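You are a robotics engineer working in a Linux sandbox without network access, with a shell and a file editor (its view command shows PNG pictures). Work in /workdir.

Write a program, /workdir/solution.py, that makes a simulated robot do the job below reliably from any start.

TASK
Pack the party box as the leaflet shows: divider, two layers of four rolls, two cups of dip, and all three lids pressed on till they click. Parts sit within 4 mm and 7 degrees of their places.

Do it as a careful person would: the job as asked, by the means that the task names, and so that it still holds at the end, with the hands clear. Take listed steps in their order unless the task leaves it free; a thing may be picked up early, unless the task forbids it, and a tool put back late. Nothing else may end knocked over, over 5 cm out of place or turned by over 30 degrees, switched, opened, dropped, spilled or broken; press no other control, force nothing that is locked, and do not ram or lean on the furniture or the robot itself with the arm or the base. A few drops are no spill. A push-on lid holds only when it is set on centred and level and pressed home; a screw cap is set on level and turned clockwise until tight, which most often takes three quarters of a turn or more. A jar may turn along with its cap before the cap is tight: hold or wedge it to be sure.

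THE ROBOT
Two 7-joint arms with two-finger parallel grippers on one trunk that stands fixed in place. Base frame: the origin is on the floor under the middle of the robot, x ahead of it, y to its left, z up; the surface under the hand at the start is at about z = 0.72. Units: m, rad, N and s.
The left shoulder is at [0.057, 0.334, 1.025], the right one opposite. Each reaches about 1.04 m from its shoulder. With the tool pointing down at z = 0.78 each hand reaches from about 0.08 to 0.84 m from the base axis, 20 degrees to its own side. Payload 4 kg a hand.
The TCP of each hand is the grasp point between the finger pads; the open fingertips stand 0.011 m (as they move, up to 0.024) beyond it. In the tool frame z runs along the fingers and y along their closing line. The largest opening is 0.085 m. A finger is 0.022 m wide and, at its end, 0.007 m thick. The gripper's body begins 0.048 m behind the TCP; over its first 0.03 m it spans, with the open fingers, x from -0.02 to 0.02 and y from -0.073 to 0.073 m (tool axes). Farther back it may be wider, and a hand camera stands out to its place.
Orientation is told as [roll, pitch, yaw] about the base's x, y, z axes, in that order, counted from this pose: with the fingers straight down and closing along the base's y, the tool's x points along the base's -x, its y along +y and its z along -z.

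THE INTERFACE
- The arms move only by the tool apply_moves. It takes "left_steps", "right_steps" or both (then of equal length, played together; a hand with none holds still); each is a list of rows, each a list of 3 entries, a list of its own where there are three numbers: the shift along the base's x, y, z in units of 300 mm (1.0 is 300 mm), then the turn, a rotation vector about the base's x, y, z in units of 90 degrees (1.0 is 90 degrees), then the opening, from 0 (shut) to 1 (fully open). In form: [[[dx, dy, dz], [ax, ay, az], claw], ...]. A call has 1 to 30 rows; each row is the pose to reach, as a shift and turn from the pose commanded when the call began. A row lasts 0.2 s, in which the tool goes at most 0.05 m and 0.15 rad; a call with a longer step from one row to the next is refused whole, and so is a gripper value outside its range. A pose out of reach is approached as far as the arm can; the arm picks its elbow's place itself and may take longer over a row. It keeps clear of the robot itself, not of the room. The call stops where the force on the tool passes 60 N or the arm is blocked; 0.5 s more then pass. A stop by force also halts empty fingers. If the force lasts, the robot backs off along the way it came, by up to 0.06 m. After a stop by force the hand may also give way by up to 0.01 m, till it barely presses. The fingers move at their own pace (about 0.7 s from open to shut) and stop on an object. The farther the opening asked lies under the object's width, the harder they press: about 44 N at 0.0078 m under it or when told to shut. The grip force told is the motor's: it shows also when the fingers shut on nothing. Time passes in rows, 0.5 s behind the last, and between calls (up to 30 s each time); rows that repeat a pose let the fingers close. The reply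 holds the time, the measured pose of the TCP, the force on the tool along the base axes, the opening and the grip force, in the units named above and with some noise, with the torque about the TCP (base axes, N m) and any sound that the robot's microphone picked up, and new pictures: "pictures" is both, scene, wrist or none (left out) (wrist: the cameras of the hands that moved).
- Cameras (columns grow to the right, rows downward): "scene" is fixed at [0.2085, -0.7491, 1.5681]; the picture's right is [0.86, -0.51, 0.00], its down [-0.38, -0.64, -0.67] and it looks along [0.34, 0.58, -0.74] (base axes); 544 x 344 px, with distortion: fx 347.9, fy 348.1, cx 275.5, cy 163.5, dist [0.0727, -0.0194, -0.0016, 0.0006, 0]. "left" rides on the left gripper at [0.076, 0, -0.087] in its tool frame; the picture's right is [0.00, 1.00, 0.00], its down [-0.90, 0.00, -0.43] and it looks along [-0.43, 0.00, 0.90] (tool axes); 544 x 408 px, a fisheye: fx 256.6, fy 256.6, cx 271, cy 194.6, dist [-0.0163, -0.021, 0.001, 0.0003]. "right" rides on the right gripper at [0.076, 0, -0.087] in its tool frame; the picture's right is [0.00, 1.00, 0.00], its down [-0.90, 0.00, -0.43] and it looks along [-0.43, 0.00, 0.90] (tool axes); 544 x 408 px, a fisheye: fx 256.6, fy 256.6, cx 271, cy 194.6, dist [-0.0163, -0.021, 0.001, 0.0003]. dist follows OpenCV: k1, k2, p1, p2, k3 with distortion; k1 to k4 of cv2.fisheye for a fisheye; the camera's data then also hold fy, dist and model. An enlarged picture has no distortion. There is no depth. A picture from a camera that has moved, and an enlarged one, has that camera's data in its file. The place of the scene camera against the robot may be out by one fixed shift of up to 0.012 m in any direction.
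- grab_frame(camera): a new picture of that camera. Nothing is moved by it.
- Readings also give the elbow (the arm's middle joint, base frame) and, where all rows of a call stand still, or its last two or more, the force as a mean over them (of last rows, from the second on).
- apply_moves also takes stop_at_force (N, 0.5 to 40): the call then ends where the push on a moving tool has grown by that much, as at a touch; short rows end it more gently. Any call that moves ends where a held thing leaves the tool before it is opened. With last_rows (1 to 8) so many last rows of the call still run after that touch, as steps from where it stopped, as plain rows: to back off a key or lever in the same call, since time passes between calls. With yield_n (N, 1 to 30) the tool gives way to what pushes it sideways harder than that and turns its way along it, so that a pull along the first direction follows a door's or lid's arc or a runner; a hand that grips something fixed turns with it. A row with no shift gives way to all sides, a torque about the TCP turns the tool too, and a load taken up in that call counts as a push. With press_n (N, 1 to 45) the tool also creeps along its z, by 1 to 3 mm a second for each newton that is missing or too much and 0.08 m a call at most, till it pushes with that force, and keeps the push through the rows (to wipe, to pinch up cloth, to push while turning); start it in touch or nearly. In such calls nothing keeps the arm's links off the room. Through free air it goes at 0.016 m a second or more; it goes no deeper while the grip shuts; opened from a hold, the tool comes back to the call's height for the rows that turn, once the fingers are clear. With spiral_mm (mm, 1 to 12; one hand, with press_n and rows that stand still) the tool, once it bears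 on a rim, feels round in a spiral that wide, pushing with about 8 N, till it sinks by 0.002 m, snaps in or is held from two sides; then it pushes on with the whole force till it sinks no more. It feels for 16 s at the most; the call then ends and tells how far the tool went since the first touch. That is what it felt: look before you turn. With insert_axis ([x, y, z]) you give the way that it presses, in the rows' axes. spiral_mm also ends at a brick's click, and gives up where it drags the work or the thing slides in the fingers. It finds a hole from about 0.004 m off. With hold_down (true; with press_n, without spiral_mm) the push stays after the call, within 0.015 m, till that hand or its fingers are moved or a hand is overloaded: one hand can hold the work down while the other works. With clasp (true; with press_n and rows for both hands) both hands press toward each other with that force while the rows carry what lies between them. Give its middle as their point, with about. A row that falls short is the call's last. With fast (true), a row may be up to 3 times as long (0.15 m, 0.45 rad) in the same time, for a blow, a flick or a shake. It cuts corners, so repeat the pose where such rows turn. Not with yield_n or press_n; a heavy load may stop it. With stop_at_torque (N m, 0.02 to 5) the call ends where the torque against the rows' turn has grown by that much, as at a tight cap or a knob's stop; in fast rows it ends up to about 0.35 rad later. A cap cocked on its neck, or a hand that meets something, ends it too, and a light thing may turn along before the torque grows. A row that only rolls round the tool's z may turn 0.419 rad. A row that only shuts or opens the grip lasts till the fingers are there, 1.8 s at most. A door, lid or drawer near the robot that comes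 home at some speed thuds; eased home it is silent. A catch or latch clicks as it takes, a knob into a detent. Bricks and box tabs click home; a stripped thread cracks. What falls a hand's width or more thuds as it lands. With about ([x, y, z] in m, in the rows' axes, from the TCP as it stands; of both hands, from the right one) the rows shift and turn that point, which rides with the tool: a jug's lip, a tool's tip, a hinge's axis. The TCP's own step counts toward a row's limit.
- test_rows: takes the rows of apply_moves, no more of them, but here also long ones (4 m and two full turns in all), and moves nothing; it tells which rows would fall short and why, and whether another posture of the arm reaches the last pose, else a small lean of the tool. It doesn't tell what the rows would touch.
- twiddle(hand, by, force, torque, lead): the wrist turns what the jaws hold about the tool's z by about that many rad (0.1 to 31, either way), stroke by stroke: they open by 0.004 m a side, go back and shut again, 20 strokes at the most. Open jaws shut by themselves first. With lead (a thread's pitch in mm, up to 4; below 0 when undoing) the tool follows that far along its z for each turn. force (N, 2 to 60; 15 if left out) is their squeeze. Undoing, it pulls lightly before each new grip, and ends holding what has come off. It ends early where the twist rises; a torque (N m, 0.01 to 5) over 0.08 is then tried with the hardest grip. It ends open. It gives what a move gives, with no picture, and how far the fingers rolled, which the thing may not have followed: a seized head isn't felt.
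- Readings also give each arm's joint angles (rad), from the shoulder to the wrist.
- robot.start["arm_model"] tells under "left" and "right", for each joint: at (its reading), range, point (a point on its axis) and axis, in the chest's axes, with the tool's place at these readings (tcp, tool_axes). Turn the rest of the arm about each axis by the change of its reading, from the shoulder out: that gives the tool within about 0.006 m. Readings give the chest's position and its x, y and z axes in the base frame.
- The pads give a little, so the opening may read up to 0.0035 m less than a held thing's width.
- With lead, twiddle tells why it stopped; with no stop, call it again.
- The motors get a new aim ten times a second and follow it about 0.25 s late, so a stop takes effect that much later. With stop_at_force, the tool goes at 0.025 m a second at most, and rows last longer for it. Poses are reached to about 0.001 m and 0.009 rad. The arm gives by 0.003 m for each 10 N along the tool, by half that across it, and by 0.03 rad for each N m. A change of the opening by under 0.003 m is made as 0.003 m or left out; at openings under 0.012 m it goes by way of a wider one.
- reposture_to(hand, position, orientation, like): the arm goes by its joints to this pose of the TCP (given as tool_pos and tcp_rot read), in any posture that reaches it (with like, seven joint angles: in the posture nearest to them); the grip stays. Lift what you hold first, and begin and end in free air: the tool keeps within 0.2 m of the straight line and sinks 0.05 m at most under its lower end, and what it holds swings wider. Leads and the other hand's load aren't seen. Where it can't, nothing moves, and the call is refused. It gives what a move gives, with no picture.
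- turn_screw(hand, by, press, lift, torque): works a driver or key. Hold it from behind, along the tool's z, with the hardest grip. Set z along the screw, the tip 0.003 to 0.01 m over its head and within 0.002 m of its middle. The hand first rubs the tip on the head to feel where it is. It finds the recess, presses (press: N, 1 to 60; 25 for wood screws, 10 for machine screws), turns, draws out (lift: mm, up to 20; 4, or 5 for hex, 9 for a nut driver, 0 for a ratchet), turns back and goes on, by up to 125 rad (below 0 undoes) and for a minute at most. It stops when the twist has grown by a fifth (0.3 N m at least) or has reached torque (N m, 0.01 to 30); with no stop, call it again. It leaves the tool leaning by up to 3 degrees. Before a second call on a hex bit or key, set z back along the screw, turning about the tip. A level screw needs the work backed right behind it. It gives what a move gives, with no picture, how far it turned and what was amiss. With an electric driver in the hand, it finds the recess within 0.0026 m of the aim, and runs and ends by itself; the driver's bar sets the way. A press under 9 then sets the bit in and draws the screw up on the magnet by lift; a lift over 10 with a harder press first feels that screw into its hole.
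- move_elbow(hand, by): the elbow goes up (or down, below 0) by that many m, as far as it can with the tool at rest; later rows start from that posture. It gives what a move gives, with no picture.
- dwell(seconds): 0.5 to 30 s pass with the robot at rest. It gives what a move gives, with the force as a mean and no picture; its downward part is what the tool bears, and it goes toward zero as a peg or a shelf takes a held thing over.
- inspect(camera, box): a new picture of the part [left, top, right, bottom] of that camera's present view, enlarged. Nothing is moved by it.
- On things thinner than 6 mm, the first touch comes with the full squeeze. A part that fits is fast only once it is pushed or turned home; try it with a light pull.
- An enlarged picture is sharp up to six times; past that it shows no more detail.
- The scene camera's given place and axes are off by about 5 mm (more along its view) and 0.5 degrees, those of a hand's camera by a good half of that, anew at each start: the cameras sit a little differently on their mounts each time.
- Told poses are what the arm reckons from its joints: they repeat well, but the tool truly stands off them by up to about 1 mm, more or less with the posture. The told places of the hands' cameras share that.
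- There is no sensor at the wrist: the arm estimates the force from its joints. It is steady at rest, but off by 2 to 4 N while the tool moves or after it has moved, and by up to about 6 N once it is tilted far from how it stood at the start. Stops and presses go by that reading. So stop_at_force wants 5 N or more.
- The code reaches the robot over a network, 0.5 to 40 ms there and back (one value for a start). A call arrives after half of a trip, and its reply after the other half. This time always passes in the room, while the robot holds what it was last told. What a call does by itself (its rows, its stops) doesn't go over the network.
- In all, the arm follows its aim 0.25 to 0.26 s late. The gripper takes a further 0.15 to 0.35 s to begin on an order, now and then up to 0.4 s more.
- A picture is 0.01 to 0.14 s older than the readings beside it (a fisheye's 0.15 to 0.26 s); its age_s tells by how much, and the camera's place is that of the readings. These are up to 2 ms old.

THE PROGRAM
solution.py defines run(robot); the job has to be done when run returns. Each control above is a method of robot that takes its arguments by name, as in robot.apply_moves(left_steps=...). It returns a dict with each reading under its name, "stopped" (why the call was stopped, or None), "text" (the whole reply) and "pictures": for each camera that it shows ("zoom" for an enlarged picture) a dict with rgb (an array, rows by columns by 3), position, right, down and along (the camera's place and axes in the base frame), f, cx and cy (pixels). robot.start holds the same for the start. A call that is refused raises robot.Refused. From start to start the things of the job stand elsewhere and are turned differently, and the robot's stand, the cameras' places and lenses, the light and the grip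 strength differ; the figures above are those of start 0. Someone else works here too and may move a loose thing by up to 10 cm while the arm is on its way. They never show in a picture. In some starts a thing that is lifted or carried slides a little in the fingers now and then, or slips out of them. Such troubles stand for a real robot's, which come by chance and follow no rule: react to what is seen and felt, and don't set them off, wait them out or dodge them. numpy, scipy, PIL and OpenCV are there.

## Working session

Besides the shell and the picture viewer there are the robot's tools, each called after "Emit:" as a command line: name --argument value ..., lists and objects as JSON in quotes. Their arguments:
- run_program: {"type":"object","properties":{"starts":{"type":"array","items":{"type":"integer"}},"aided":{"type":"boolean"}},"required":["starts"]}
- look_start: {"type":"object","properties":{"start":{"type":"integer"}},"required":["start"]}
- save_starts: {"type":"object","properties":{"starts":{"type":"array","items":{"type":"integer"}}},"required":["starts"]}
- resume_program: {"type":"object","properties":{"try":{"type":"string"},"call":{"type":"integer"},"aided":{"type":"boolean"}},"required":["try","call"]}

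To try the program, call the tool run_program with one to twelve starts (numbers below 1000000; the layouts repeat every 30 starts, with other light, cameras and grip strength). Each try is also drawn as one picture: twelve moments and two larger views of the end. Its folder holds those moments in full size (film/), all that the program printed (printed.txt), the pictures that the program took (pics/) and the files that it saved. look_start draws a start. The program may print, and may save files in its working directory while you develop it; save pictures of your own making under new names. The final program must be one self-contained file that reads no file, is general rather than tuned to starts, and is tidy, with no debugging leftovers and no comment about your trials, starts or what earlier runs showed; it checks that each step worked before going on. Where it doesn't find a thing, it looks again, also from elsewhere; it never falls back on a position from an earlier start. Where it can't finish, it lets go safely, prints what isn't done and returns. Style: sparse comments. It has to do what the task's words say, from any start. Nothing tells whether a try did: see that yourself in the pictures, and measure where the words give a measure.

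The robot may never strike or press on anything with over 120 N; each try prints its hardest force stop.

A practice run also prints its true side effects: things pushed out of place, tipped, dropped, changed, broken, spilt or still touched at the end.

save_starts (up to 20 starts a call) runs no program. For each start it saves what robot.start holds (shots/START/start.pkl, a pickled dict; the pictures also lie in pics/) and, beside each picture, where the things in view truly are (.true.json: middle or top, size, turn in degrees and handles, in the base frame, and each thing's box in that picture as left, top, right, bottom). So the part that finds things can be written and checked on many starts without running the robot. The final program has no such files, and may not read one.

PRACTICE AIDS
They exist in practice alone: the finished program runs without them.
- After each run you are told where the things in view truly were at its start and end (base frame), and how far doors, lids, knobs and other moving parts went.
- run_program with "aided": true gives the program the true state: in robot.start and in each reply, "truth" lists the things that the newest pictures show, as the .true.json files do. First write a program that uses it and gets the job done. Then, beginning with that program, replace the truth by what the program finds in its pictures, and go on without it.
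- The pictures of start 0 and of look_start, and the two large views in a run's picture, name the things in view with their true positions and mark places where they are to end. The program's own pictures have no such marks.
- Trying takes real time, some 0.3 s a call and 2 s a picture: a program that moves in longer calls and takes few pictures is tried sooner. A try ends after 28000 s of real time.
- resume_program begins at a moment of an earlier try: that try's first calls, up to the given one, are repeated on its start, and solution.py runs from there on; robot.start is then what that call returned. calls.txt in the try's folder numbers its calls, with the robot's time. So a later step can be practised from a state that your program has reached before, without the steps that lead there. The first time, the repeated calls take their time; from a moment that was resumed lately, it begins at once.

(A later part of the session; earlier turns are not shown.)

```bash
cd /workdir; cat dev/src/1core.py; cat dev/src/2fit.py
```

```text
"""Packs the party box in the leaflet's order, measuring everything with the hand cameras."""
import cv2
import numpy as np
from scipy.ndimage import gaussian_filter1d, map_coordinates
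from scipy.optimize import least_squares
from scipy.spatial.transform import Rotation as Rot

MM = 0.001
DEG = np.pi / 180
X, Y, Z = np.eye(3)

FULL = 85.3 * MM
WRIST = 0.309
REACH = 0.72
CAMERA = np.array([0.076, 0, -0.087])
DOWN = Rot.from_euler('y', np.pi)


class Trouble(Exception):
    pass


def unit(v):
    return v / np.linalg.norm(v, axis=-1, keepdims=True)


def heading(angle):
    return np.array([np.cos(angle), np.sin(angle), 0])


def wrap(angle, period=np.pi):
    return (angle + period / 2) % period - period / 2


def level(point, z):
    return np.array([point[0], point[1], z])


def apart(a, b):
    return np.hypot(a[0] - b[0], a[1] - b[1])


def tips(opening):
    """How far the fingertips stand beyond the TCP."""
    return np.sqrt(0.0575 ** 2 - (0.037 - (FULL - opening) / 2) ** 2) - 0.033


def turned(yaw, lean=(0, 0, 0)):
    return Rot.from_rotvec(lean) * Rot.from_rotvec(yaw * Z)


def closing_along(angle, near=np.pi):
    """The yaw nearest to `near` at which the fingers close along this heading."""
    return near + wrap(angle - np.pi / 2 - near)


class Pose:
    """Place of a thing: x, y, z, yaw and a small lean about the base's x and y."""

    def __init__(self, at, yaw=0.0, lean=(0.0, 0.0)):
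        self.v = np.r_[at, yaw, lean].astype(float)
        self.at, self.yaw = self.v[:3], self.v[3]
        self.rot = turned(yaw, (*lean, 0))
        self.lean = np.hypot(*lean)
        self.score = 0.0

    @classmethod
    def of(cls, at, rot):
        up = rot.apply(Z)
        axis = np.cross(Z, up)
        lean = axis * np.arccos(np.clip(up[2], -1, 1)) / max(np.linalg.norm(axis), 1e-12)
        return cls(at, (Rot.from_rotvec(-lean) * rot).as_rotvec()[2], lean[:2])

    def __call__(self, local):
        return self.at + self.rot.apply(local)

    def local(self, point):
        return self.rot.inv().apply(point - self.at)


class View:
    """A picture with its camera, corrected for the way the camera sits on its mount."""

    def __init__(self, picture, arm):
        self.picture = picture
        self.rgb = picture['rgb'].astype(np.float32)
        u, _, vt = np.linalg.svd(np.array([picture['right'], picture['down'], picture['along']]).T)
        self.told_axes = u @ vt
        self.focal = np.array([picture['f'], picture.get('fy', picture['f'])])
        self.centre = np.array([picture['cx'], picture['cy']]) - 0.5
        self.fisheye = picture.get('model') == 'fisheye'
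        self.tcp, self.tool, self.opening = arm.pos, arm.rot * DOWN, arm.width
        self.mount(arm.mount)

    def mount(self, error):
        self.eye = self.picture['position'] + self.told_axes @ error[:3]
        self.axes = self.told_axes @ Rot.from_rotvec(error[3:]).as_matrix()

    def project(self, points):
        c = (points - self.eye) @ self.axes
        if not self.fisheye:
            return c[..., :2] / np.maximum(c[..., 2:], 1e-6) * self.focal + self.centre
        r = np.maximum(np.linalg.norm(c[..., :2], axis=-1, keepdims=True), 1e-9)
        t = np.arctan2(r, c[..., 2:])
        return c[..., :2] / r * t * np.polyval(np.r_[self.picture['dist'][::-1], 1], t * t) * self.focal + self.centre

    def sees(self, points):
        """Whether points lie in the picture and not behind the hand."""
        uv = self.project(points)
        rows, cols = self.rgb.shape[:2]
        ok = (uv > 3).all(-1) & (uv[..., 0] < cols - 4) & (uv[..., 1] < rows - 4)
        ok &= unit(points - self.eye) @ self.axes[:, 2] > np.cos(60 * DEG)
        to_tool = self.tool.as_matrix()
        eye = (self.eye - self.tcp) @ to_tool
        ray = (points - self.eye) @ to_tool + 1e-9
        w, t = self.opening / 2, tips(self.opening)
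        blocks = [((-0.04, -0.045, -0.3), (0.038, 0.045, -0.06)), ((-0.022, -0.075, -0.08), (0.022, 0.075, t - 0.062))]
        for s in (-1, 1):
            blocks += [((-0.0125, s * (w - 0.001), t - 0.042), (0.0125, s * (w + 0.015), t + 0.001)),
                       ((-0.02, s * min(w, 0.02), t - 0.07), (0.02, s * (w + 0.036), t - 0.038))]
        for low, high in blocks:
            a, b = (low - eye) / ray, (high - eye) / ray
            enter, leave = np.minimum(a, b).max(-1), np.maximum(a, b).min(-1)
            ok &= ~((enter < leave) & (enter < 1) & (leave > 0))
        return ok

    def sample(self, image, points):
        uv = self.project(points)
        return map_coordinates(image, [uv[..., 1], uv[..., 0]], order=1, mode='nearest')


class Arm:
    def __init__(self, robot, side):
        self.robot, self.side, self.reply = robot, side, robot.start
        self.model = robot.start['arm_model'][side]
        self.chest = np.array(robot.start['chest position'])
        self.shoulder = self.chest + self.model['point'][1]
        self.mount = np.zeros(6)
        self.opening = FULL

    def read(self, name):
        return np.array(self.reply[f'{self.side}_{name}'])

    pos = property(lambda self: self.read('tool_pos'))
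    rot = property(lambda self: Rot.from_euler('xyz', self.read('tcp_rot')))
    width = property(lambda self: float(self.read('gripper_width')))
    squeeze = property(lambda self: float(self.read('gripper_force')))

    def tool_at(self, joints):
        p, r = np.array(self.model['tcp']), Rot.from_matrix(np.array(self.model['tool_axes']).T)
        for i in range(6, -1, -1):
            turn = Rot.from_rotvec(np.array(self.model['axis'][i]) * (joints[i] - self.model['at'][i]))
            p, r = self.model['point'][i] + turn.apply(p - self.model['point'][i]), turn * r
        return p + self.chest, r * DOWN.inv()

    def stretch(self, p, r):
        return np.linalg.norm(p + WRIST * r.apply(Z) - self.shoulder)

    def posture(self, p, r):
        """Goes to a pose with the elbow up and the wrist in the middle of its range."""
        def miss(joints):
            a, b = self.tool_at(joints)
            return np.r_[a - p, 0.3 * (b * r.inv()).as_rotvec(), 0.002 * joints[2]]
        like = least_squares(miss, [0, 0.6, 0, 1.4, 0, 1.1, 0]).x
        self.reply = self.robot.reposture_to(hand=self.side, position=[float(a) for a in p],
                                             orientation=r.as_euler('xyz').tolist(), like=like.tolist())

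    def play(self, rows, **options):
        """Plays (shift, turn) rows; tells why they were stopped, if they were."""
        claw = float(np.clip(self.opening / FULL, 0, 1))
        steps = [[(np.asarray(d) / 0.3).tolist(), (np.asarray(t) / (np.pi / 2)).tolist(), claw] for d, t in rows]
        self.reply = self.robot.apply_moves(**{self.side + '_steps': steps}, **options)
        return self.reply['stopped']

    def shift(self, by, turn=(0, 0, 0), step=0.035, hold=0, **options):
        by, turn = np.asarray(by, float), np.asarray(turn, float)
        count = int(max(1, np.ceil(np.linalg.norm(by) / step), np.ceil(np.linalg.norm(turn) / 0.14)))
        while count:
            part = min(count, 30 - hold)
            rows = [(by * (i + 1) / count, turn * (i + 1) / count) for i in range(part)]
            by, turn, count = by - rows[-1][0], turn - rows[-1][1], count - part
            stopped = self.play(rows + rows[-1:] * (0 if count else hold), **options)
            if stopped:
                return stopped
        return None

    def go(self, p, r=None, **options):
        if r is None:
            return self.shift(p - self.pos, **options)
        return self.shift(p - self.pos, (r * self.rot.inv()).as_rotvec(), **options)

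    def settle(self, p, r, within=0.3 * MM):
        for _ in range(6):
            if np.linalg.norm(p - self.pos) < within and (r * self.rot.inv()).magnitude() < within * 10:
                return None
            stopped = self.go(p, r, hold=1)
            if stopped:
                return stopped
        return None

    def wait(self, rows=1, **options):
        return self.play([(np.zeros(3), np.zeros(3))] * rows, **options)

    def grip(self, opening):
        self.opening = opening
        self.wait()

    def view(self):
        return View(self.robot.grab_frame(camera=self.side)['pictures'][self.side], self)

    def zoom(self, wide, points):
        """An enlarged picture of these points, from the pose at which `wide` was taken."""
        uv = wide.project(points)
        middle, half = (uv.min(0) + uv.max(0)) / 2, max(np.ptp(uv, axis=0).max() / 2, 20)
        size = np.array(wide.rgb.shape[1::-1]) - 1
        box = np.r_[np.clip(middle - half, 0, size - 20), np.clip(middle + half, 20, size)]
        return View(self.robot.inspect(camera=self.side, box=[int(a) for a in box])['pictures']['zoom'], self)


# Outlines are arrays of rows: point, outward direction, and width (0: a bright side ends here, else a bright line).

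def line(a, b, outward, width=0.0, step=3 * MM):
    a, b = np.array(a, float), np.array(b, float)
    t = np.linspace(0, 1, int(np.linalg.norm(b - a) / step) + 2)[:, None]
    return np.c_[a + t * (b - a), np.tile(np.r_[outward, unit(b - a), width], (len(t), 1))]


def rectangle(length, breadth, z, width=0.0, corner=8 * MM):
    a, b = length / 2, breadth / 2
    sides = [line((corner - a, s * b, z), (a - corner, s * b, z), s * Y, width) for s in (-1, 1)]
    return np.vstack(sides + [line((s * a, corner - b, z), (s * a, b - corner, z), s * X, width) for s in (-1, 1)])


def circle(radius, z, width=0.0, count=72):
    out = np.array([heading(a) for a in np.arange(count) * 2 * np.pi / count])
    return np.c_[radius * out + z * Z, out, np.cross(Z, out), np.full(count, width)]


def trace(view, image, points, outward, along, widths, reach):
    """How far out each edge is found from where it is expected, and how strong it is."""
    pixel = np.median(np.linalg.norm(points - view.eye, axis=1)) / view.focal[0]
    d = pixel / 3
    margin = widths.max() / 2 + 4 * pixel
    offsets = np.arange(-int((reach + margin) / d), int((reach + margin) / d) + 1) * d
    spread = np.linspace(-1.2 * MM, 1.2 * MM, 5)
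    grid = (points[:, None, None] + outward[:, None, None] * offsets[:, None, None]
            + along[:, None, None] * spread[:, None])
    slope = gaussian_filter1d(view.sample(image, grid).mean(2), 2.0, axis=1, order=1) * 3
    n, k = np.arange(len(points))[:, None], np.arange(len(offsets))
    half = np.where(widths > 0, np.maximum(np.round(widths / 2 / d), 3), 0).astype(int)[:, None]
    falls = np.maximum(-slope[n, np.clip(k + half, 0, k[-1])], 0)
    rises = np.maximum(slope[n, np.clip(k - half, 0, k[-1])], 0)
    strength = np.where(half > 0, np.sqrt(rises * falls), falls) * (np.abs(offsets) <= reach)
    best = strength.argmax(1)[:, None]

    def peak(curve, near):
        window = np.clip(near + np.arange(-2, 3), 1, k[-1] - 1)
        i = np.take_along_axis(window, curve[n, window].argmax(1)[:, None], 1)
        a, b, c = curve[n, i - 1], curve[n, i], curve[n, i + 1]
        return (offsets[i] + d * np.clip((a - c) / np.minimum(2 * (a - 2 * b + c), -1e-9), -1, 1))[:, 0]

    outer = peak(-slope, best + half)
    return np.where(widths > 0, (outer + peak(slope, best - half)) / 2, outer), strength[n, best][:, 0]


def fit(views, shape, pose, free='xya', reaches=(5, 2.5, 1.2, 0.8), mount=None):
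    """Moves an outline onto the edges in the views; a given camera mount is refined in place with it.

    `free` names what may change: x, y, z, a (yaw), l (lean). The pose's score is the share of edges met.
    """
    index = [i for i, name in enumerate('xyzall') if name in free]
    images = [shape.tone(view.rgb) for view in views]
    values = pose.v.copy()

    def posed(x):
        values[index] = x[:len(index)]
        if mount is not None:
            mount[:] = x[len(index):]
            for view in views:
                view.mount(mount)
        return Pose(values[:3], values[3], values[4:])

    for reach in reaches:
        found, expected = [], 0
        for view, image in zip(views, images):
            edges = shape.outline(pose.local(view.eye))
            edges = edges[view.sees(pose(edges[:, :3]))]
            expected += len(edges)
            if len(edges) < 8:
                continue
            points, outward, along = pose(edges[:, :3]), pose.rot.apply(edges[:, 3:6]), pose.rot.apply(edges[:, 6:9])
            offset, strength = trace(view, image, points, outward, along, edges[:, 9], reach * MM)
            points = points + outward * offset[:, None]
            uv = view.project(points)
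            normal = (view.project(points + along * MM) - uv)[:, ::-1] * (1, -1)
            normal /= ((view.project(points + outward * MM) - uv) * normal).sum(1, keepdims=True) + 1e-9
            keep = strength > shape.contrast
            found.append((view, edges[keep, :3], uv[keep], normal[keep]))
        if sum(len(f[1]) for f in found) < 12:
            return Pose(pose.at, pose.yaw, pose.v[4:])

        def misses(x):
            trial = posed(x)
            return np.concatenate([((v.project(trial(p)) - uv) * normal).sum(1) for v, p, uv, normal in found])

        start = np.r_[pose.v[index], mount if mount is not None else []]
        result = least_squares(misses, start, loss='cauchy', f_scale=max(0.15, reach / 5), x_scale=MM, max_nfev=25)
        pose = posed(result.x)
    pose.score = (np.abs(result.fun) < shape.slack).sum() / expected
    pose.misses = result.fun
    return pose


def paleness(rgb):
    return rgb[..., 1:].mean(-1)


class Box:
    """Origin in the middle of the rim, x toward the rolls' end."""
    tone, contrast, slack = staticmethod(paleness), 2.0, 0.5

    @staticmethod
    def outline(eye):
        return rectangle(203.2 * MM, 123.2 * MM, 0, 2 * MM)
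```

```bash
cd /workdir; cat dev/dbg.py dev/exp_common.py dev/off.py; echo ------; tail -90 solution.py; ls runs | tail; ls runs/017_start0
```

```text
import pickle, time
np.set_printoptions(suppress=True)
_n = [0]
def keep(view, name):
    _n[0] += 1
    name = f'{_n[0]:03d}_{name}'
    cv2.imwrite(name + '.png', view.picture['rgb'][:, :, ::-1])
    pickle.dump(dict(picture=view.picture, tcp=view.tcp, tool=view.tool.as_quat(), opening=view.opening, mount=getattr(view,'used',None), truth=getattr(view,'truth',None)), open(name + '.pkl', 'wb'))
def _view(self, name='v'):
    o = self.robot.grab_frame(camera=self.side); v = View(o['pictures'][self.side], self); v.truth = o.get('truth'); v.used = self.mount.copy(); keep(v, self.side[0] + '_' + name); return v
Arm.view = _view
_zoom = Arm.zoom
def _z(self, wide, points, name='z'):
    v = _zoom(self, wide, points); v.truth = wide.truth; v.used = self.mount.copy(); keep(v, self.side[0] + '_' + name); return v
Arm.zoom = _z
def info(a, t=''):
    if t.startswith(' '): return print(t, np.round(a.pos * 1e3, 1), a.read('wrist_force'))
    L = a.reply; h = a.side
    ex = [l for l in L['text'].split('\n') if not l.startswith(('left_', 'right_', 'chest', 'clock', 'left j', 'right j', 'stops so', 'truth'))]
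    print(t, L['clock'], np.round(a.pos * 1e3, 1), np.round(np.degrees(L[h + '_tcp_rot']), 1), 'F', np.array(L.get(h + '_mean force', L[h + '_wrist_force'])), 'w', L[h + '_gripper_width'], L[h + '_gripper_force'], ex)
def P(p): return f'[{p.at[0]*1e3:.2f} {p.at[1]*1e3:.2f} {p.at[2]*1e3:.2f} a{p.yaw/DEG:.2f} l{p.v[4]/DEG:.1f},{p.v[5]/DEG:.1f} s{p.score:.2f}]'
def things(v, name): return [t for t in v.truth if name in t['name']]
def rel(v, box, names):
    for t in v.truth:
        c = box.local(np.array(t['centre']))
        if any(n in t['name'] for n in names) and abs(c[0]) < 0.11 and abs(c[1]) < 0.07:
            print('   ', t['name'], np.round(c * 1e3, 1), 'yaw', round(wrap(t['yaw'] * DEG - box.yaw) / DEG, 1), 'tilt', t['tilt'], t['foot_top_z'])

def look_from(a, point, yaw, height, ahead=0.03, side=0.0, tilt=np.zeros(3), name='v'):
    for lean in np.arange(0, 46, 3) * DEG:
        r = Rot.from_rotvec(np.cross(Z, unit(level(a.shoulder - point, 0))) * lean) * turned(yaw, tilt)
        p = point + (r * DOWN).apply(np.array([ahead, side, -height]) - CAMERA)
        if a.stretch(p, r) < REACH: break
    a.go(p, r, hold=4)
    return a.view(name)
def calibrate(a):
    v = a.view('survey'); t = things(v, 'box')[0]
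    box = Pose(level(t['centre'], 0.782), (t['yaw'] + 180) * DEG)
    vs = [look_from(a, box.at, y * DEG, h, 0.03, s, name='cal') for y, h, s in ((180, .26, .07), (110, .22, 0), (180, .19, -.07), (250, .22, 0), (180, .19, 0))]
    box = fit(vs, Box, box, 'xya', (6, 3, 1.2, 0.8), a.mount)
    print(a.side, 'mount', np.round(a.mount[:3] * 1e3, 2), np.round(a.mount[3:] / DEG, 3), P(box), [P(fit([v], Box, box, 'xyza', (1.2, .8))) for v in vs])
    return box
def true_box(v):
    t = things(v, 'box')[0]
    return Pose(level(t['centre'], 0.782), (t['yaw'] + 180) * DEG)
def see_box(a, box, name='box'):
    v = look_from(a, box.at, closing_along(box.yaw), 0.19, name=name)
    if apart(true_box(v).at, box.at) > 0.012:
        print('BOX MOVED', P(true_box(v))); return see_box(a, true_box(v), name)
    return fit([v], Box, true_box(v), 'xya'), v
HIGH = 0.875
def truth_of(a, name, near, tag='find'):
    v = look_from(a, near, np.pi, 0.2, name=tag)
    t = min(things(v, name), key=lambda t: apart(t['centre'], near))
    return Pose(np.array(t['centre']), t['yaw'] * DEG), t
def pick(a, at, r, wide, widths, high=HIGH, tag='pre'):
    up = r.apply(Z); p = at + up * tips(widths[-1]); a.opening = wide
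    a.go(p + Z * 0.05, r, hold=3); v = a.view(tag); a.zoom(v, at + np.array([[.07, .07, 0], [-.07, -.07, 0], [.07, -.07, 0], [-.07, .07, 0]]) * (0.55 if 'cup' in tag else 1), tag + 'z')
    a.go(p, r, step=0.02); a.settle(p, r)
    for w in widths: a.grip(w)
    a.wait(2); info(a, 'grip ' + tag)
    s = a.go(level(p, high), r, step=0.02, hold=1)
    if s: print('LIFT', s)
    return not s
def refit(a, box, tag):
    v = a.view(tag); b = fit([v], Box, true_box(v) if things(v, 'box') else box, 'xya'); return b, v
def put_thin(a, box, u, z, clear, tag):
    r = turned(closing_along(box.yaw)); a.go(level(box([u, 0, 0]), HIGH), r)
    a.go(level(box([u, 0, 0]), 0.782 + z + clear + 0.003), r, hold=3); box, v = refit(a, box, tag); print(tag, P(box))
    a.zoom(v, box(np.array([[u - .07, -.07, 0], [u + .07, -.07, 0], [u, .07, -.03]])), tag + 'z')
    r = turned(closing_along(box.yaw)); p = level(box([u, 0, 0]), a.pos[2]); a.settle(p, r)
    a.go(level(p, 0.722 + z + 0.050), r, step=0.01, hold=2); a.settle(level(p, 0.722 + z + 0.050), r); info(a, 'at'); a.wait(2); v = a.view(tag + '_low'); rel(v, box, [tag[:3]])
    return box, p, r
def do_divider(R, box):
    d, t = truth_of(R, 'divider', box([-.39, .03, -.03]))
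    assert pick(R, d.at + Z * (0.027 - 0.012), turned(closing_along(d.yaw)), 0.03, [0.01, 0], tag='divider')
    z = 0.042 + tips(0.003); box, p, r = put_thin(R, box, -0.0355, z, 0, 'divider')
    R.go(level(p, 0.722 + z - 0.003), r, step=0.003, stop_at_force=8); info(R, 'down')
    R.grip(0.015); R.go(level(p, HIGH), r, hold=3); box, v = see_box(R, box); rel(v, box, ['div']); return box
def do_liner(R, box, near, floor):
    d, t = truth_of(R, 'liner', near)
    assert pick(R, d.at + Z * (0.013 - 0.010), turned(closing_along(d.yaw)), 0.025, [0.01, 0], tag='liner')
    z = 0.016 + tips(0.003); box, p, r = put_thin(R, box, 0.034, z, 0, 'liner')
    R.go(level(p, floor + z + 0.005), r, step=0.005, stop_at_force=8); R.go(level(p, floor + z - 0.003), r, step=0.0015, stop_at_force=6); info(R, 'down')
    R.grip(0.015); R.go(level(p, HIGH), r, hold=3); box, v = see_box(R, box); rel(v, box, ['div', 'liner']); return box
def do_roll(L, box, near, u, floor, lean, off):
    d, t = truth_of(L, 'roll', near)
    def tilt(yaw): return turned(yaw) * Rot.from_rotvec(X * -lean * DEG)
    r = tilt(closing_along(d.yaw + np.pi / 2))
    if not pick(L, d.at - r.apply(Z) * 0.0045, r, 0.034, [0.026, 0.022, 0.0187], high=0.84, tag='roll'): return do_roll(L, box, near, u, floor, lean, off)
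    r = tilt(closing_along(box.yaw)); c = lambda z: level(box([u + off * MM, 0, 0]), z) + r.apply(Z) * (tips(0.02) - 0.0045)
    L.go(c(0.815), r, hold=3); box, v = refit(L, box, 'rollover'); L.zoom(v, L.pos + np.array([[.07, .03, -.02], [-.07, -.03, -.02]]), 'rolloverz'); r = tilt(closing_along(box.yaw))
    z = floor + 0.026 + 0.0015 + 0.0045 + (0.001 if floor > 0.73 else 0) + abs(lean) * 0.0003; L.go(c(z), r, step=0.02); L.settle(c(z), r); info(L, 'release')
    L.grip(0.024); L.wait(2); L.go(c(0.83), r, hold=3); box, v = refit(L, box, 'rollin'); print('u', u, 'lean', lean, 'off', off); rel(v, box, ['roll']); return box
def park(a):
    s = 1 if a.side == 'left' else -1
    a.go(level(a.pos, 0.95)); a.go(np.array([0.40, s * 0.38, 1.0]), turned(np.pi))
def resumed(robot, mounts):
    s = pickle.load(open('/workdir/shots/0/start.pkl', 'rb'))
    robot.start.setdefault('arm_model', s['arm_model'])
    L, R = Arm(robot, 'left'), Arm(robot, 'right'); R.mount, L.mount = map(np.array, mounts)
    for a in (L, R): a.opening = a.width
    return L, R
M15 = [0.001353, 0.001026, 0.002381, 0.003730, 0.000226, 0.000284], [0.001813, 0.004651, -0.002969, 0.000251, 0.000238, -0.001658]
def around(p, r): return p + np.array([[r, 0, 0], [-r, 0, 0], [0, r, 0], [0, -r, 0]])
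def do_cup(R, box, near, s, phi, drop, c=29):
    d, t = truth_of(R, 'dip cup', near); yaw = closing_along(box.yaw + np.pi / 2, 2.0)
    if not pick(R, d.at + Z * (0.018 - 0.004), turned(yaw), 0.064, [0.054, 0.046], high=0.845, tag='cup'): return do_cup(R, box, near, s, phi, drop, c)
    R.go(level(box([-0.0685, s * 0.02, 0]), 0.845), turned(yaw), hold=3); box, v = refit(R, box, 'cupover'); R.zoom(v, around(R.pos - Z * 0.02, 0.045), 'cupoverz')
    r = turned(closing_along(box.yaw + np.pi / 2, 2.0), box.rot.apply(X) * s * phi * DEG); up = r.apply(Z)
    base = level(box([-0.0685, s * c * MM, 0]), 0.724 + drop * MM + 0.021 * np.sin(phi * DEG)); p = base + up * (0.032 + tips(0.051))
    R.go(p + up * 0.045, r); R.go(p, r, step=0.01); R.settle(p, r, 0.6 * MM); info(R, 'release'); R.grip(0.054); R.wait(2); R.go(p + up * 0.045, r, step=0.02)
    box, v = see_box(R, box); rel(v, box, ['cup', 'box']); return box
def circ(r):
    class S:
        contrast, slack, tone = 2.0, 0.25, staticmethod(paleness)
        outline = staticmethod(lambda eye: circle(r * MM, 0))
    return S
LID, CUP = circ(28.2), circ(25.7)
def zfit(a, S, pose, free, tag, v=None):
    v = v or a.view(tag); p = fit([v], S, pose, free.replace('l', ''), (5, 2.5, 1.2))
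    if 'l' in free: p = fit([v], S, p, free, (3, 2, 1))
    z = a.zoom(v, around(p.at, 0.036), tag + 'z'); return fit([z], S, p, free, (1.5, .8, .4)), v
def servo(a, target, local, tol=0.15 * MM, n=10):
    for i in range(n):
        e = target - (a.pos + a.rot.apply(local))
        if np.hypot(*e[:2]) < tol and abs(e[2]) < 0.5 * MM: break
        a.shift(e * (1 if np.linalg.norm(e) > 1.5 * MM else 0.5), hold=0)
    return i
def lid_pose(a, near, tag):
    v = look_from(a, near, np.pi, 0.15, 0, name=tag); t = min(things(v, 'cup lid'), key=lambda t: apart(t['centre'], near))
    g = np.array(t['centre']) + Z * .0045 + OFF; best = None
    d = g - near; lean = np.cross(Z, unit(level(d, 0) + 1e-9)) * t['tilt'] * DEG
    return zfit(a, LID, Pose(g, 0, lean[:2]), 'xyzl', tag, v)[0]
OFF = np.array([0.0005, -0.0015, 0])
def drag(a, cup, lid, extra=1.0, back=0.0, opening=0.03):
    d = level(lid.at - cup.at, 0); e = unit(level(lid.rot.apply(Z), 0)); r = turned(closing_along(np.arctan2(e[1], e[0]))); a.opening = opening
    p = level(lid.at - e * 0.002, cup.at[2] + 0.009 + tips(opening)); a.go(p + Z * 0.03, r); a.go(p + Z * 0.005, r, hold=1)
    a.shift(-Z * 0.008, step=0.0007, stop_at_force=5); info(a, ' touch'); print('  contact z', round((a.pos[2] - p[2]) * 1e3, 2))
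    a.shift(Z * back * MM, hold=1); info(a, ' eased')
    a.shift(-e * (np.linalg.norm(d) + extra * MM), step=0.0007); info(a, ' dragged'); a.shift(Z * 0.03)
import pickle,glob,types,os,sys,time
src=''.join(open(f).read() for f in sorted(glob.glob('/workdir/dev/src/[1-3]*.py')))
exec(compile(src,'src','exec'),globals())
def load(f,mount=None):
    d=pickle.load(open(f,'rb'))
    a=types.SimpleNamespace(pos=d['tcp'],rot=Rot.from_quat(d['tool'])*DOWN.inv(),width=d['opening'],mount=d['mount'] if mount is None else mount)
    v=View(d['picture'],a); v.truth=d['truth']; v.name=os.path.basename(f)[:-4]; return v
def P(p): return f'[{p.at[0]*1e3:.2f} {p.at[1]*1e3:.2f} {p.at[2]*1e3:.2f} a{p.yaw/DEG:.2f} l{p.v[4]/DEG:.2f},{p.v[5]/DEG:.2f} s{p.score:.2f}]'
def things(v, name): return [t for t in v.truth if name in t['name']]
def draw(v,shape,pose,sc=2,im=None):
    if im is None: im=cv2.resize(v.picture['rgb'][:,:,::-1],None,fx=sc,fy=sc,interpolation=cv2.INTER_CUBIC)
    e=shape.outline(pose.local(v.eye)); p=pose(e[:,:3]); ok=v.sees(p)
    for (a,b),k in zip((v.project(p)+0.5)*sc-0.5,ok):
        if abs(a)+abs(b)<1e4: cv2.circle(im,(int(a*8),int(b*8)),8,(0,255,0) if k else (255,0,255),-1,cv2.LINE_AA,3)
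    return im
def sheet(ims,cols=3,out='/workdir/pics/m.png',sc=1):
    ims=[cv2.resize(i,None,fx=sc,fy=sc,interpolation=cv2.INTER_AREA) for i in ims]
    H=max(i.shape[0] for i in ims);W=max(i.shape[1] for i in ims)
    ims=[np.pad(i,((0,H-i.shape[0]),(0,W-i.shape[1]),(0,0))) for i in ims]
    while len(ims)%cols: ims.append(ims[0]*0)
    cv2.imwrite(out,np.vstack([np.hstack(ims[i:i+cols]) for i in range(0,len(ims),cols)]))
------
    z = 0.042 + tips(0.003); box, p, r = put_thin(R, box, -0.0355, z, 0, 'divider')
    R.go(level(p, 0.722 + z - 0.003), r, step=0.003, stop_at_force=8); info(R, 'down')
    R.grip(0.015); R.go(level(p, HIGH), r, hold=3); box, v = see_box(R, box); rel(v, box, ['div']); return box
def do_liner(R, box, near, floor):
    d, t = truth_of(R, 'liner', near)
    assert pick(R, d.at + Z * (0.013 - 0.010), turned(closing_along(d.yaw)), 0.025, [0.01, 0], tag='liner')
    z = 0.016 + tips(0.003); box, p, r = put_thin(R, box, 0.034, z, 0, 'liner')
    R.go(level(p, floor + z + 0.005), r, step=0.005, stop_at_force=8); R.go(level(p, floor + z - 0.003), r, step=0.0015, stop_at_force=6); info(R, 'down')
    R.grip(0.015); R.go(level(p, HIGH), r, hold=3); box, v = see_box(R, box); rel(v, box, ['div', 'liner']); return box
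def do_roll(L, box, near, u, floor, lean, off):
    d, t = truth_of(L, 'roll', near)
    def tilt(yaw): return turned(yaw) * Rot.from_rotvec(X * -lean * DEG)
    r = tilt(closing_along(d.yaw + np.pi / 2))
    if not pick(L, d.at - r.apply(Z) * 0.0045, r, 0.034, [0.026, 0.022, 0.0187], high=0.84, tag='roll'): return do_roll(L, box, near, u, floor, lean, off)
    r = tilt(closing_along(box.yaw)); c = lambda z: level(box([u + off * MM, 0, 0]), z) + r.apply(Z) * (tips(0.02) - 0.0045)
    L.go(c(0.815), r, hold=3); box, v = refit(L, box, 'rollover'); L.zoom(v, L.pos + np.array([[.07, .03, -.02], [-.07, -.03, -.02]]), 'rolloverz'); r = tilt(closing_along(box.yaw))
    z = floor + 0.026 + 0.0015 + 0.0045 + (0.001 if floor > 0.73 else 0) + abs(lean) * 0.0003; L.go(c(z), r, step=0.02); L.settle(c(z), r); info(L, 'release')
    L.grip(0.024); L.wait(2); L.go(c(0.83), r, hold=3); box, v = refit(L, box, 'rollin'); print('u', u, 'lean', lean, 'off', off); rel(v, box, ['roll']); return box
def park(a):
    s = 1 if a.side == 'left' else -1
    a.go(level(a.pos, 0.95)); a.go(np.array([0.40, s * 0.38, 1.0]), turned(np.pi))
def resumed(robot, mounts):
    s = pickle.load(open('/workdir/shots/0/start.pkl', 'rb'))
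    robot.start.setdefault('arm_model', s['arm_model'])
    L, R = Arm(robot, 'left'), Arm(robot, 'right'); R.mount, L.mount = map(np.array, mounts)
    for a in (L, R): a.opening = a.width
    return L, R
M15 = [0.001353, 0.001026, 0.002381, 0.003730, 0.000226, 0.000284], [0.001813, 0.004651, -0.002969, 0.000251, 0.000238, -0.001658]
def around(p, r): return p + np.array([[r, 0, 0], [-r, 0, 0], [0, r, 0], [0, -r, 0]])
def do_cup(R, box, near, s, phi, drop, c=29):
    d, t = truth_of(R, 'dip cup', near); yaw = closing_along(box.yaw + np.pi / 2, 2.0)
    if not pick(R, d.at + Z * (0.018 - 0.004), turned(yaw), 0.064, [0.054, 0.046], high=0.845, tag='cup'): return do_cup(R, box, near, s, phi, drop, c)
    R.go(level(box([-0.0685, s * 0.02, 0]), 0.845), turned(yaw), hold=3); box, v = refit(R, box, 'cupover'); R.zoom(v, around(R.pos - Z * 0.02, 0.045), 'cupoverz')
    r = turned(closing_along(box.yaw + np.pi / 2, 2.0), box.rot.apply(X) * s * phi * DEG); up = r.apply(Z)
    base = level(box([-0.0685, s * c * MM, 0]), 0.724 + drop * MM + 0.021 * np.sin(phi * DEG)); p = base + up * (0.032 + tips(0.051))
    R.go(p + up * 0.045, r); R.go(p, r, step=0.01); R.settle(p, r, 0.6 * MM); info(R, 'release'); R.grip(0.054); R.wait(2); R.go(p + up * 0.045, r, step=0.02)
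    box, v = see_box(R, box); rel(v, box, ['cup', 'box']); return box
def circ(r):
    class S:
        contrast, slack, tone = 2.0, 0.25, staticmethod(paleness)
        outline = staticmethod(lambda eye: circle(r * MM, 0))
    return S
LID, CUP = circ(28.2), circ(25.7)
def zfit(a, S, pose, free, tag, v=None):
    v = v or a.view(tag); p = fit([v], S, pose, free.replace('l', ''), (5, 2.5, 1.2))
    if 'l' in free: p = fit([v], S, p, free, (3, 2, 1))
    z = a.zoom(v, around(p.at, 0.036), tag + 'z'); return fit([z], S, p, free, (1.5, .8, .4)), v
def servo(a, target, local, tol=0.15 * MM, n=10):
    for i in range(n):
        e = target - (a.pos + a.rot.apply(local))
        if np.hypot(*e[:2]) < tol and abs(e[2]) < 0.5 * MM: break
        a.shift(e * (1 if np.linalg.norm(e) > 1.5 * MM else 0.5), hold=0)
    return i
def lid_pose(a, near, tag):
    v = look_from(a, near, np.pi, 0.15, 0, name=tag); t = min(things(v, 'cup lid'), key=lambda t: apart(t['centre'], near))
    g = np.array(t['centre']) + Z * .0045 + OFF; best = None
    d = g - near; lean = np.cross(Z, unit(level(d, 0) + 1e-9)) * t['tilt'] * DEG
    return zfit(a, LID, Pose(g, 0, lean[:2]), 'xyzl', tag, v)[0]
OFF = np.array([0.0005, -0.0015, 0])
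def drag(a, cup, lid, extra=1.0, back=0.0, opening=0.03):
    d = level(lid.at - cup.at, 0); e = unit(level(lid.rot.apply(Z), 0)); r = turned(closing_along(np.arctan2(e[1], e[0]))); a.opening = opening
    p = level(lid.at - e * 0.002, cup.at[2] + 0.009 + tips(opening)); a.go(p + Z * 0.03, r); a.go(p + Z * 0.005, r, hold=1)
    a.shift(-Z * 0.008, step=0.0007, stop_at_force=5); info(a, ' touch'); print('  contact z', round((a.pos[2] - p[2]) * 1e3, 2))
    a.shift(Z * back * MM, hold=1); info(a, ' eased')
    a.shift(-e * (np.linalg.norm(d) + extra * MM), step=0.0007); info(a, ' dragged'); a.shift(Z * 0.03)

def run(robot):
    L,R=Arm(robot,'left'),Arm(robot,'right')
    L.posture(np.array([0.30,0.42,1.1]),turned(np.pi)); R.posture(np.array([0.47,-0.25,1.05]),turned(np.pi)); R.wait(3)
    R.mount=np.array(M15[0]); a=R; r=turned(np.pi); cup=Pose(np.array([.468,.196,.760])+OFF)
    a.go(np.array([.42,.1,.9]),r); lid=lid_pose(a,np.array([.468,.123,.733]),'lid')
    v=look_from(a,cup.at,np.pi,0.15,0,name='cup'); cup=zfit(a,CUP,cup,'xyz','cup',v)[0]; print('cup',P(cup),'lid',P(lid))
    backs=[0,1,0.5,0,1,0.5,0,1,0.5]*3
    for off in [(0,0),(0,.4),(0,-.4),(.4,0),(-.4,0),(0,.7),(0,-.7),(.7,0),(-.7,0),(0,1),(0,-1),(1,0),(-1,0),(0,1.4),(1.4,0)]:
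        for k in range(3):
            a.opening=0.064; p=lid.at+Z*(tips(.056)-0.004); a.go(p+Z*.03,r); a.go(p,r,hold=1); a.grip(.059); a.grip(.0535)
            if not a.go(level(p,0.825),r,step=0.02,hold=1): break
            print('slipped'); lid=lid_pose(a,lid.at,'lid')
        v=look_from(a,cup.at,np.pi,0.15,0,name='cup'); cup=zfit(a,CUP,cup,'xyz','cup',v)[0]
        goal=cup.at+np.array([*off,26.5])*MM; a.go(goal+Z*0.016,r,hold=3)
        h,v=zfit(a,LID,Pose(a.pos-Z*0.0163),'xyz','held'); local=a.rot.inv().apply(h.at-a.pos)
        n=servo(a,goal,local); a.wait(2); h,v=zfit(a,LID,h,'xyz','drop'); tilt=Pose.of(a.pos,a.rot).v[4:]/DEG
        a.grip(0.06); a.shift(Z*0.02); lid=lid_pose(a,cup.at,'res')
        print(off,'n',n,'at',np.round((h.at-cup.at)*1e3,2),np.round(tilt,2),'->',np.round((lid.at-cup.at)*1e3,2),np.round(lid.v[4:]/DEG,1),round(lid.score,2))
        for k in range(3):
            if lid.lean<2*DEG: break
            b=backs.pop(0); drag(a,cup,lid,1.0,b); lid=lid_pose(a,cup.at,'drag'); t=min(things(a.view(),'dip cup'),key=lambda t:apart(t['centre'],cup.at))
            print('   drag back',b,'->',np.round((lid.at-cup.at)*1e3,2),np.round(lid.v[4:]/DEG,1),round(lid.score,2),t['centre'])
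            if apart(np.array(t['centre'])+OFF,cup.at)>0.0012: cup=Pose(level(np.array(t['centre'])+OFF,cup.at[2]))
        if lid.lean>2*DEG: break
008_start0
009_start0
010_start0
011_start0
012_start0
013_start0
014_start0
015_start0
016_start0
017_start0
001_r_lid.pkl
001_r_lid.png
002_r_lidz.pkl
002_r_lidz.png
003_r_cup.pkl
003_r_cup.png
004_r_cupz.pkl
004_r_cupz.png
005_r_cup.pkl
005_r_cup.png
006_r_cupz.pkl
006_r_cupz.png
007_r_held.pkl
007_r_held.png
008_r_heldz.pkl
008_r_heldz.png
009_r_drop.pkl
009_r_drop.png
010_r_dropz.pkl
010_r_dropz.png
011_r_res.pkl
011_r_res.png
012_r_resz.pkl
012_r_resz.png
013_r_cup.pkl
013_r_cup.png
014_r_cupz.pkl
014_r_cupz.png
015_r_held.pkl
015_r_held.png
016_r_heldz.pkl
016_r_heldz.png
017_r_drop.pkl
017_r_drop.png
018_r_dropz.pkl
018_r_dropz.png
019_r_res.pkl
019_r_res.png
020_r_resz.pkl
020_r_resz.png
021_r_drag.pkl
021_r_drag.png
022_r_dragz.pkl
022_r_dragz.png
023_r_v.pkl
023_r_v.png
024_r_drag.pkl
024_r_drag.png
025_r_dragz.pkl
025_r_dragz.png
026_r_v.pkl
026_r_v.png
027_r_drag.pkl
027_r_drag.png
028_r_dragz.pkl
028_r_dragz.png
029_r_v.pkl
029_r_v.png
calls.txt
film
film.png
pics
printed.txt
solution.py
```

```bash
cd /workdir; cat dev/m.py; cd runs/017_start0; python ../../dev/m.py /workdir/pics/m.png 4 0.7 005_r_cup.png 007_r_held.png 010_r_dropz.png 011_r_res.png 013_r_cup.png 014_r_cupz.png 015_r_held.png 016_r_heldz.png 017_r_drop.png 018_r_dropz.png 019_r_res.png 020_r_resz.png; cat printed.txt
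```

```text
import sys,cv2,numpy as np
# montage: out cols scale files...
out,cols,sc=sys.argv[1],int(sys.argv[2]),float(sys.argv[3])
ims=[]
for f in sys.argv[4:]:
    rot=f.endswith('@'); f=f.rstrip('@')
    im=cv2.imread(f)
    if rot: im=im[::-1,::-1].copy()
    im=cv2.resize(im,None,fx=sc,fy=sc,interpolation=cv2.INTER_CUBIC if sc>=1 else cv2.INTER_AREA)
    cv2.putText(im,f.split('/')[-1][:-4],(3,14),0,0.5,(0,255,255),1)
    ims.append(im)
H=max(i.shape[0] for i in ims);W=max(i.shape[1] for i in ims)
ims=[np.pad(i,((0,H-i.shape[0]),(0,W-i.shape[1]),(0,0))) for i in ims]
while len(ims)%cols: ims.append(ims[0]*0)
cv2.imwrite(out,np.vstack([np.hstack(ims[i:i+cols]) for i in range(0,len(ims),cols)]))
cup [468.98 193.91 760.27 a0.00 l0.0,0.0 s1.00] lid [468.77 120.80 733.13 a0.00 l-0.1,-0.3 s1.00]
(0, 0) n 9 at [ 0.66  0.09 26.77] [-0.11 -0.  ] -> [-0.16 -0.13  4.18] [0.7 1. ] 1.0
(0, 0.4) n 9 at [ 5.63 -0.24 37.83] [0.11 0.17] -> [ -0.01   0.72 -12.14] [-6.4 -0. ] 1.0
 touch 75.5 [468.8 194.7 809.5] [  -0.2    0.3 -179.5] F [-0.7  2.2 -1. ] w 0.0295 0.1 []
  contact z -2.13
 eased 76.4 [468.8 194.8 809.6] [  -0.2    0.3 -179.5] F [-0.74  2.14 -0.99] w 0.0295 0.2 []
 dragged 77.5 [468.9 193.3 809.2] [  -0.2    0.3 -179.5] F [ 0.   1.7 -0.5] w 0.0295 0.1 []
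   drag back 0 -> [  0.24   0.69 -11.87] [-6.7 -0.1] 1.0 [0.468, 0.196, 0.742]
 touch 85.3 [469.3 194.4 809. ] [  -0.1    0.1 -178.8] F [0.  1.5 1.6] w 0.0295 0.0 []
  contact z -2.63
 eased 86.2 [469.5 194.4 810.1] [  -0.1    0.1 -178.8] F [-0.3  1.6  1.3] w 0.0295 0.1 []
 dragged 87.4 [469.8 193.  810.2] [  -0.1    0.1 -178.8] F [0.1 1.1 0.4] w 0.0295 0.1 []
   drag back 1 -> [  0.29   0.94 -12.01] [-6.7 -0.1] 1.0 [0.468, 0.196, 0.742]
 touch 95.2 [469.2 194.4 808.1] [   0.4    0.2 -179.3] F [-1.4  1.3 -0.7] w 0.0295 0.1 []
  contact z -3.53
 eased 96.1 [469.  194.4 809.2] [   0.4    0.2 -179.3] F [-1.   1.2 -1. ] w 0.0295 0.0 []
 dragged 97.2 [469.5 192.9 809. ] [   0.4    0.2 -179.3] F [-1.   2.  -1.2] w 0.0295 0.1 []
   drag back 0.5 -> [  0.49   0.71 -11.99] [-6.6  0.1] 1.0 [0.468, 0.196, 0.742]
```

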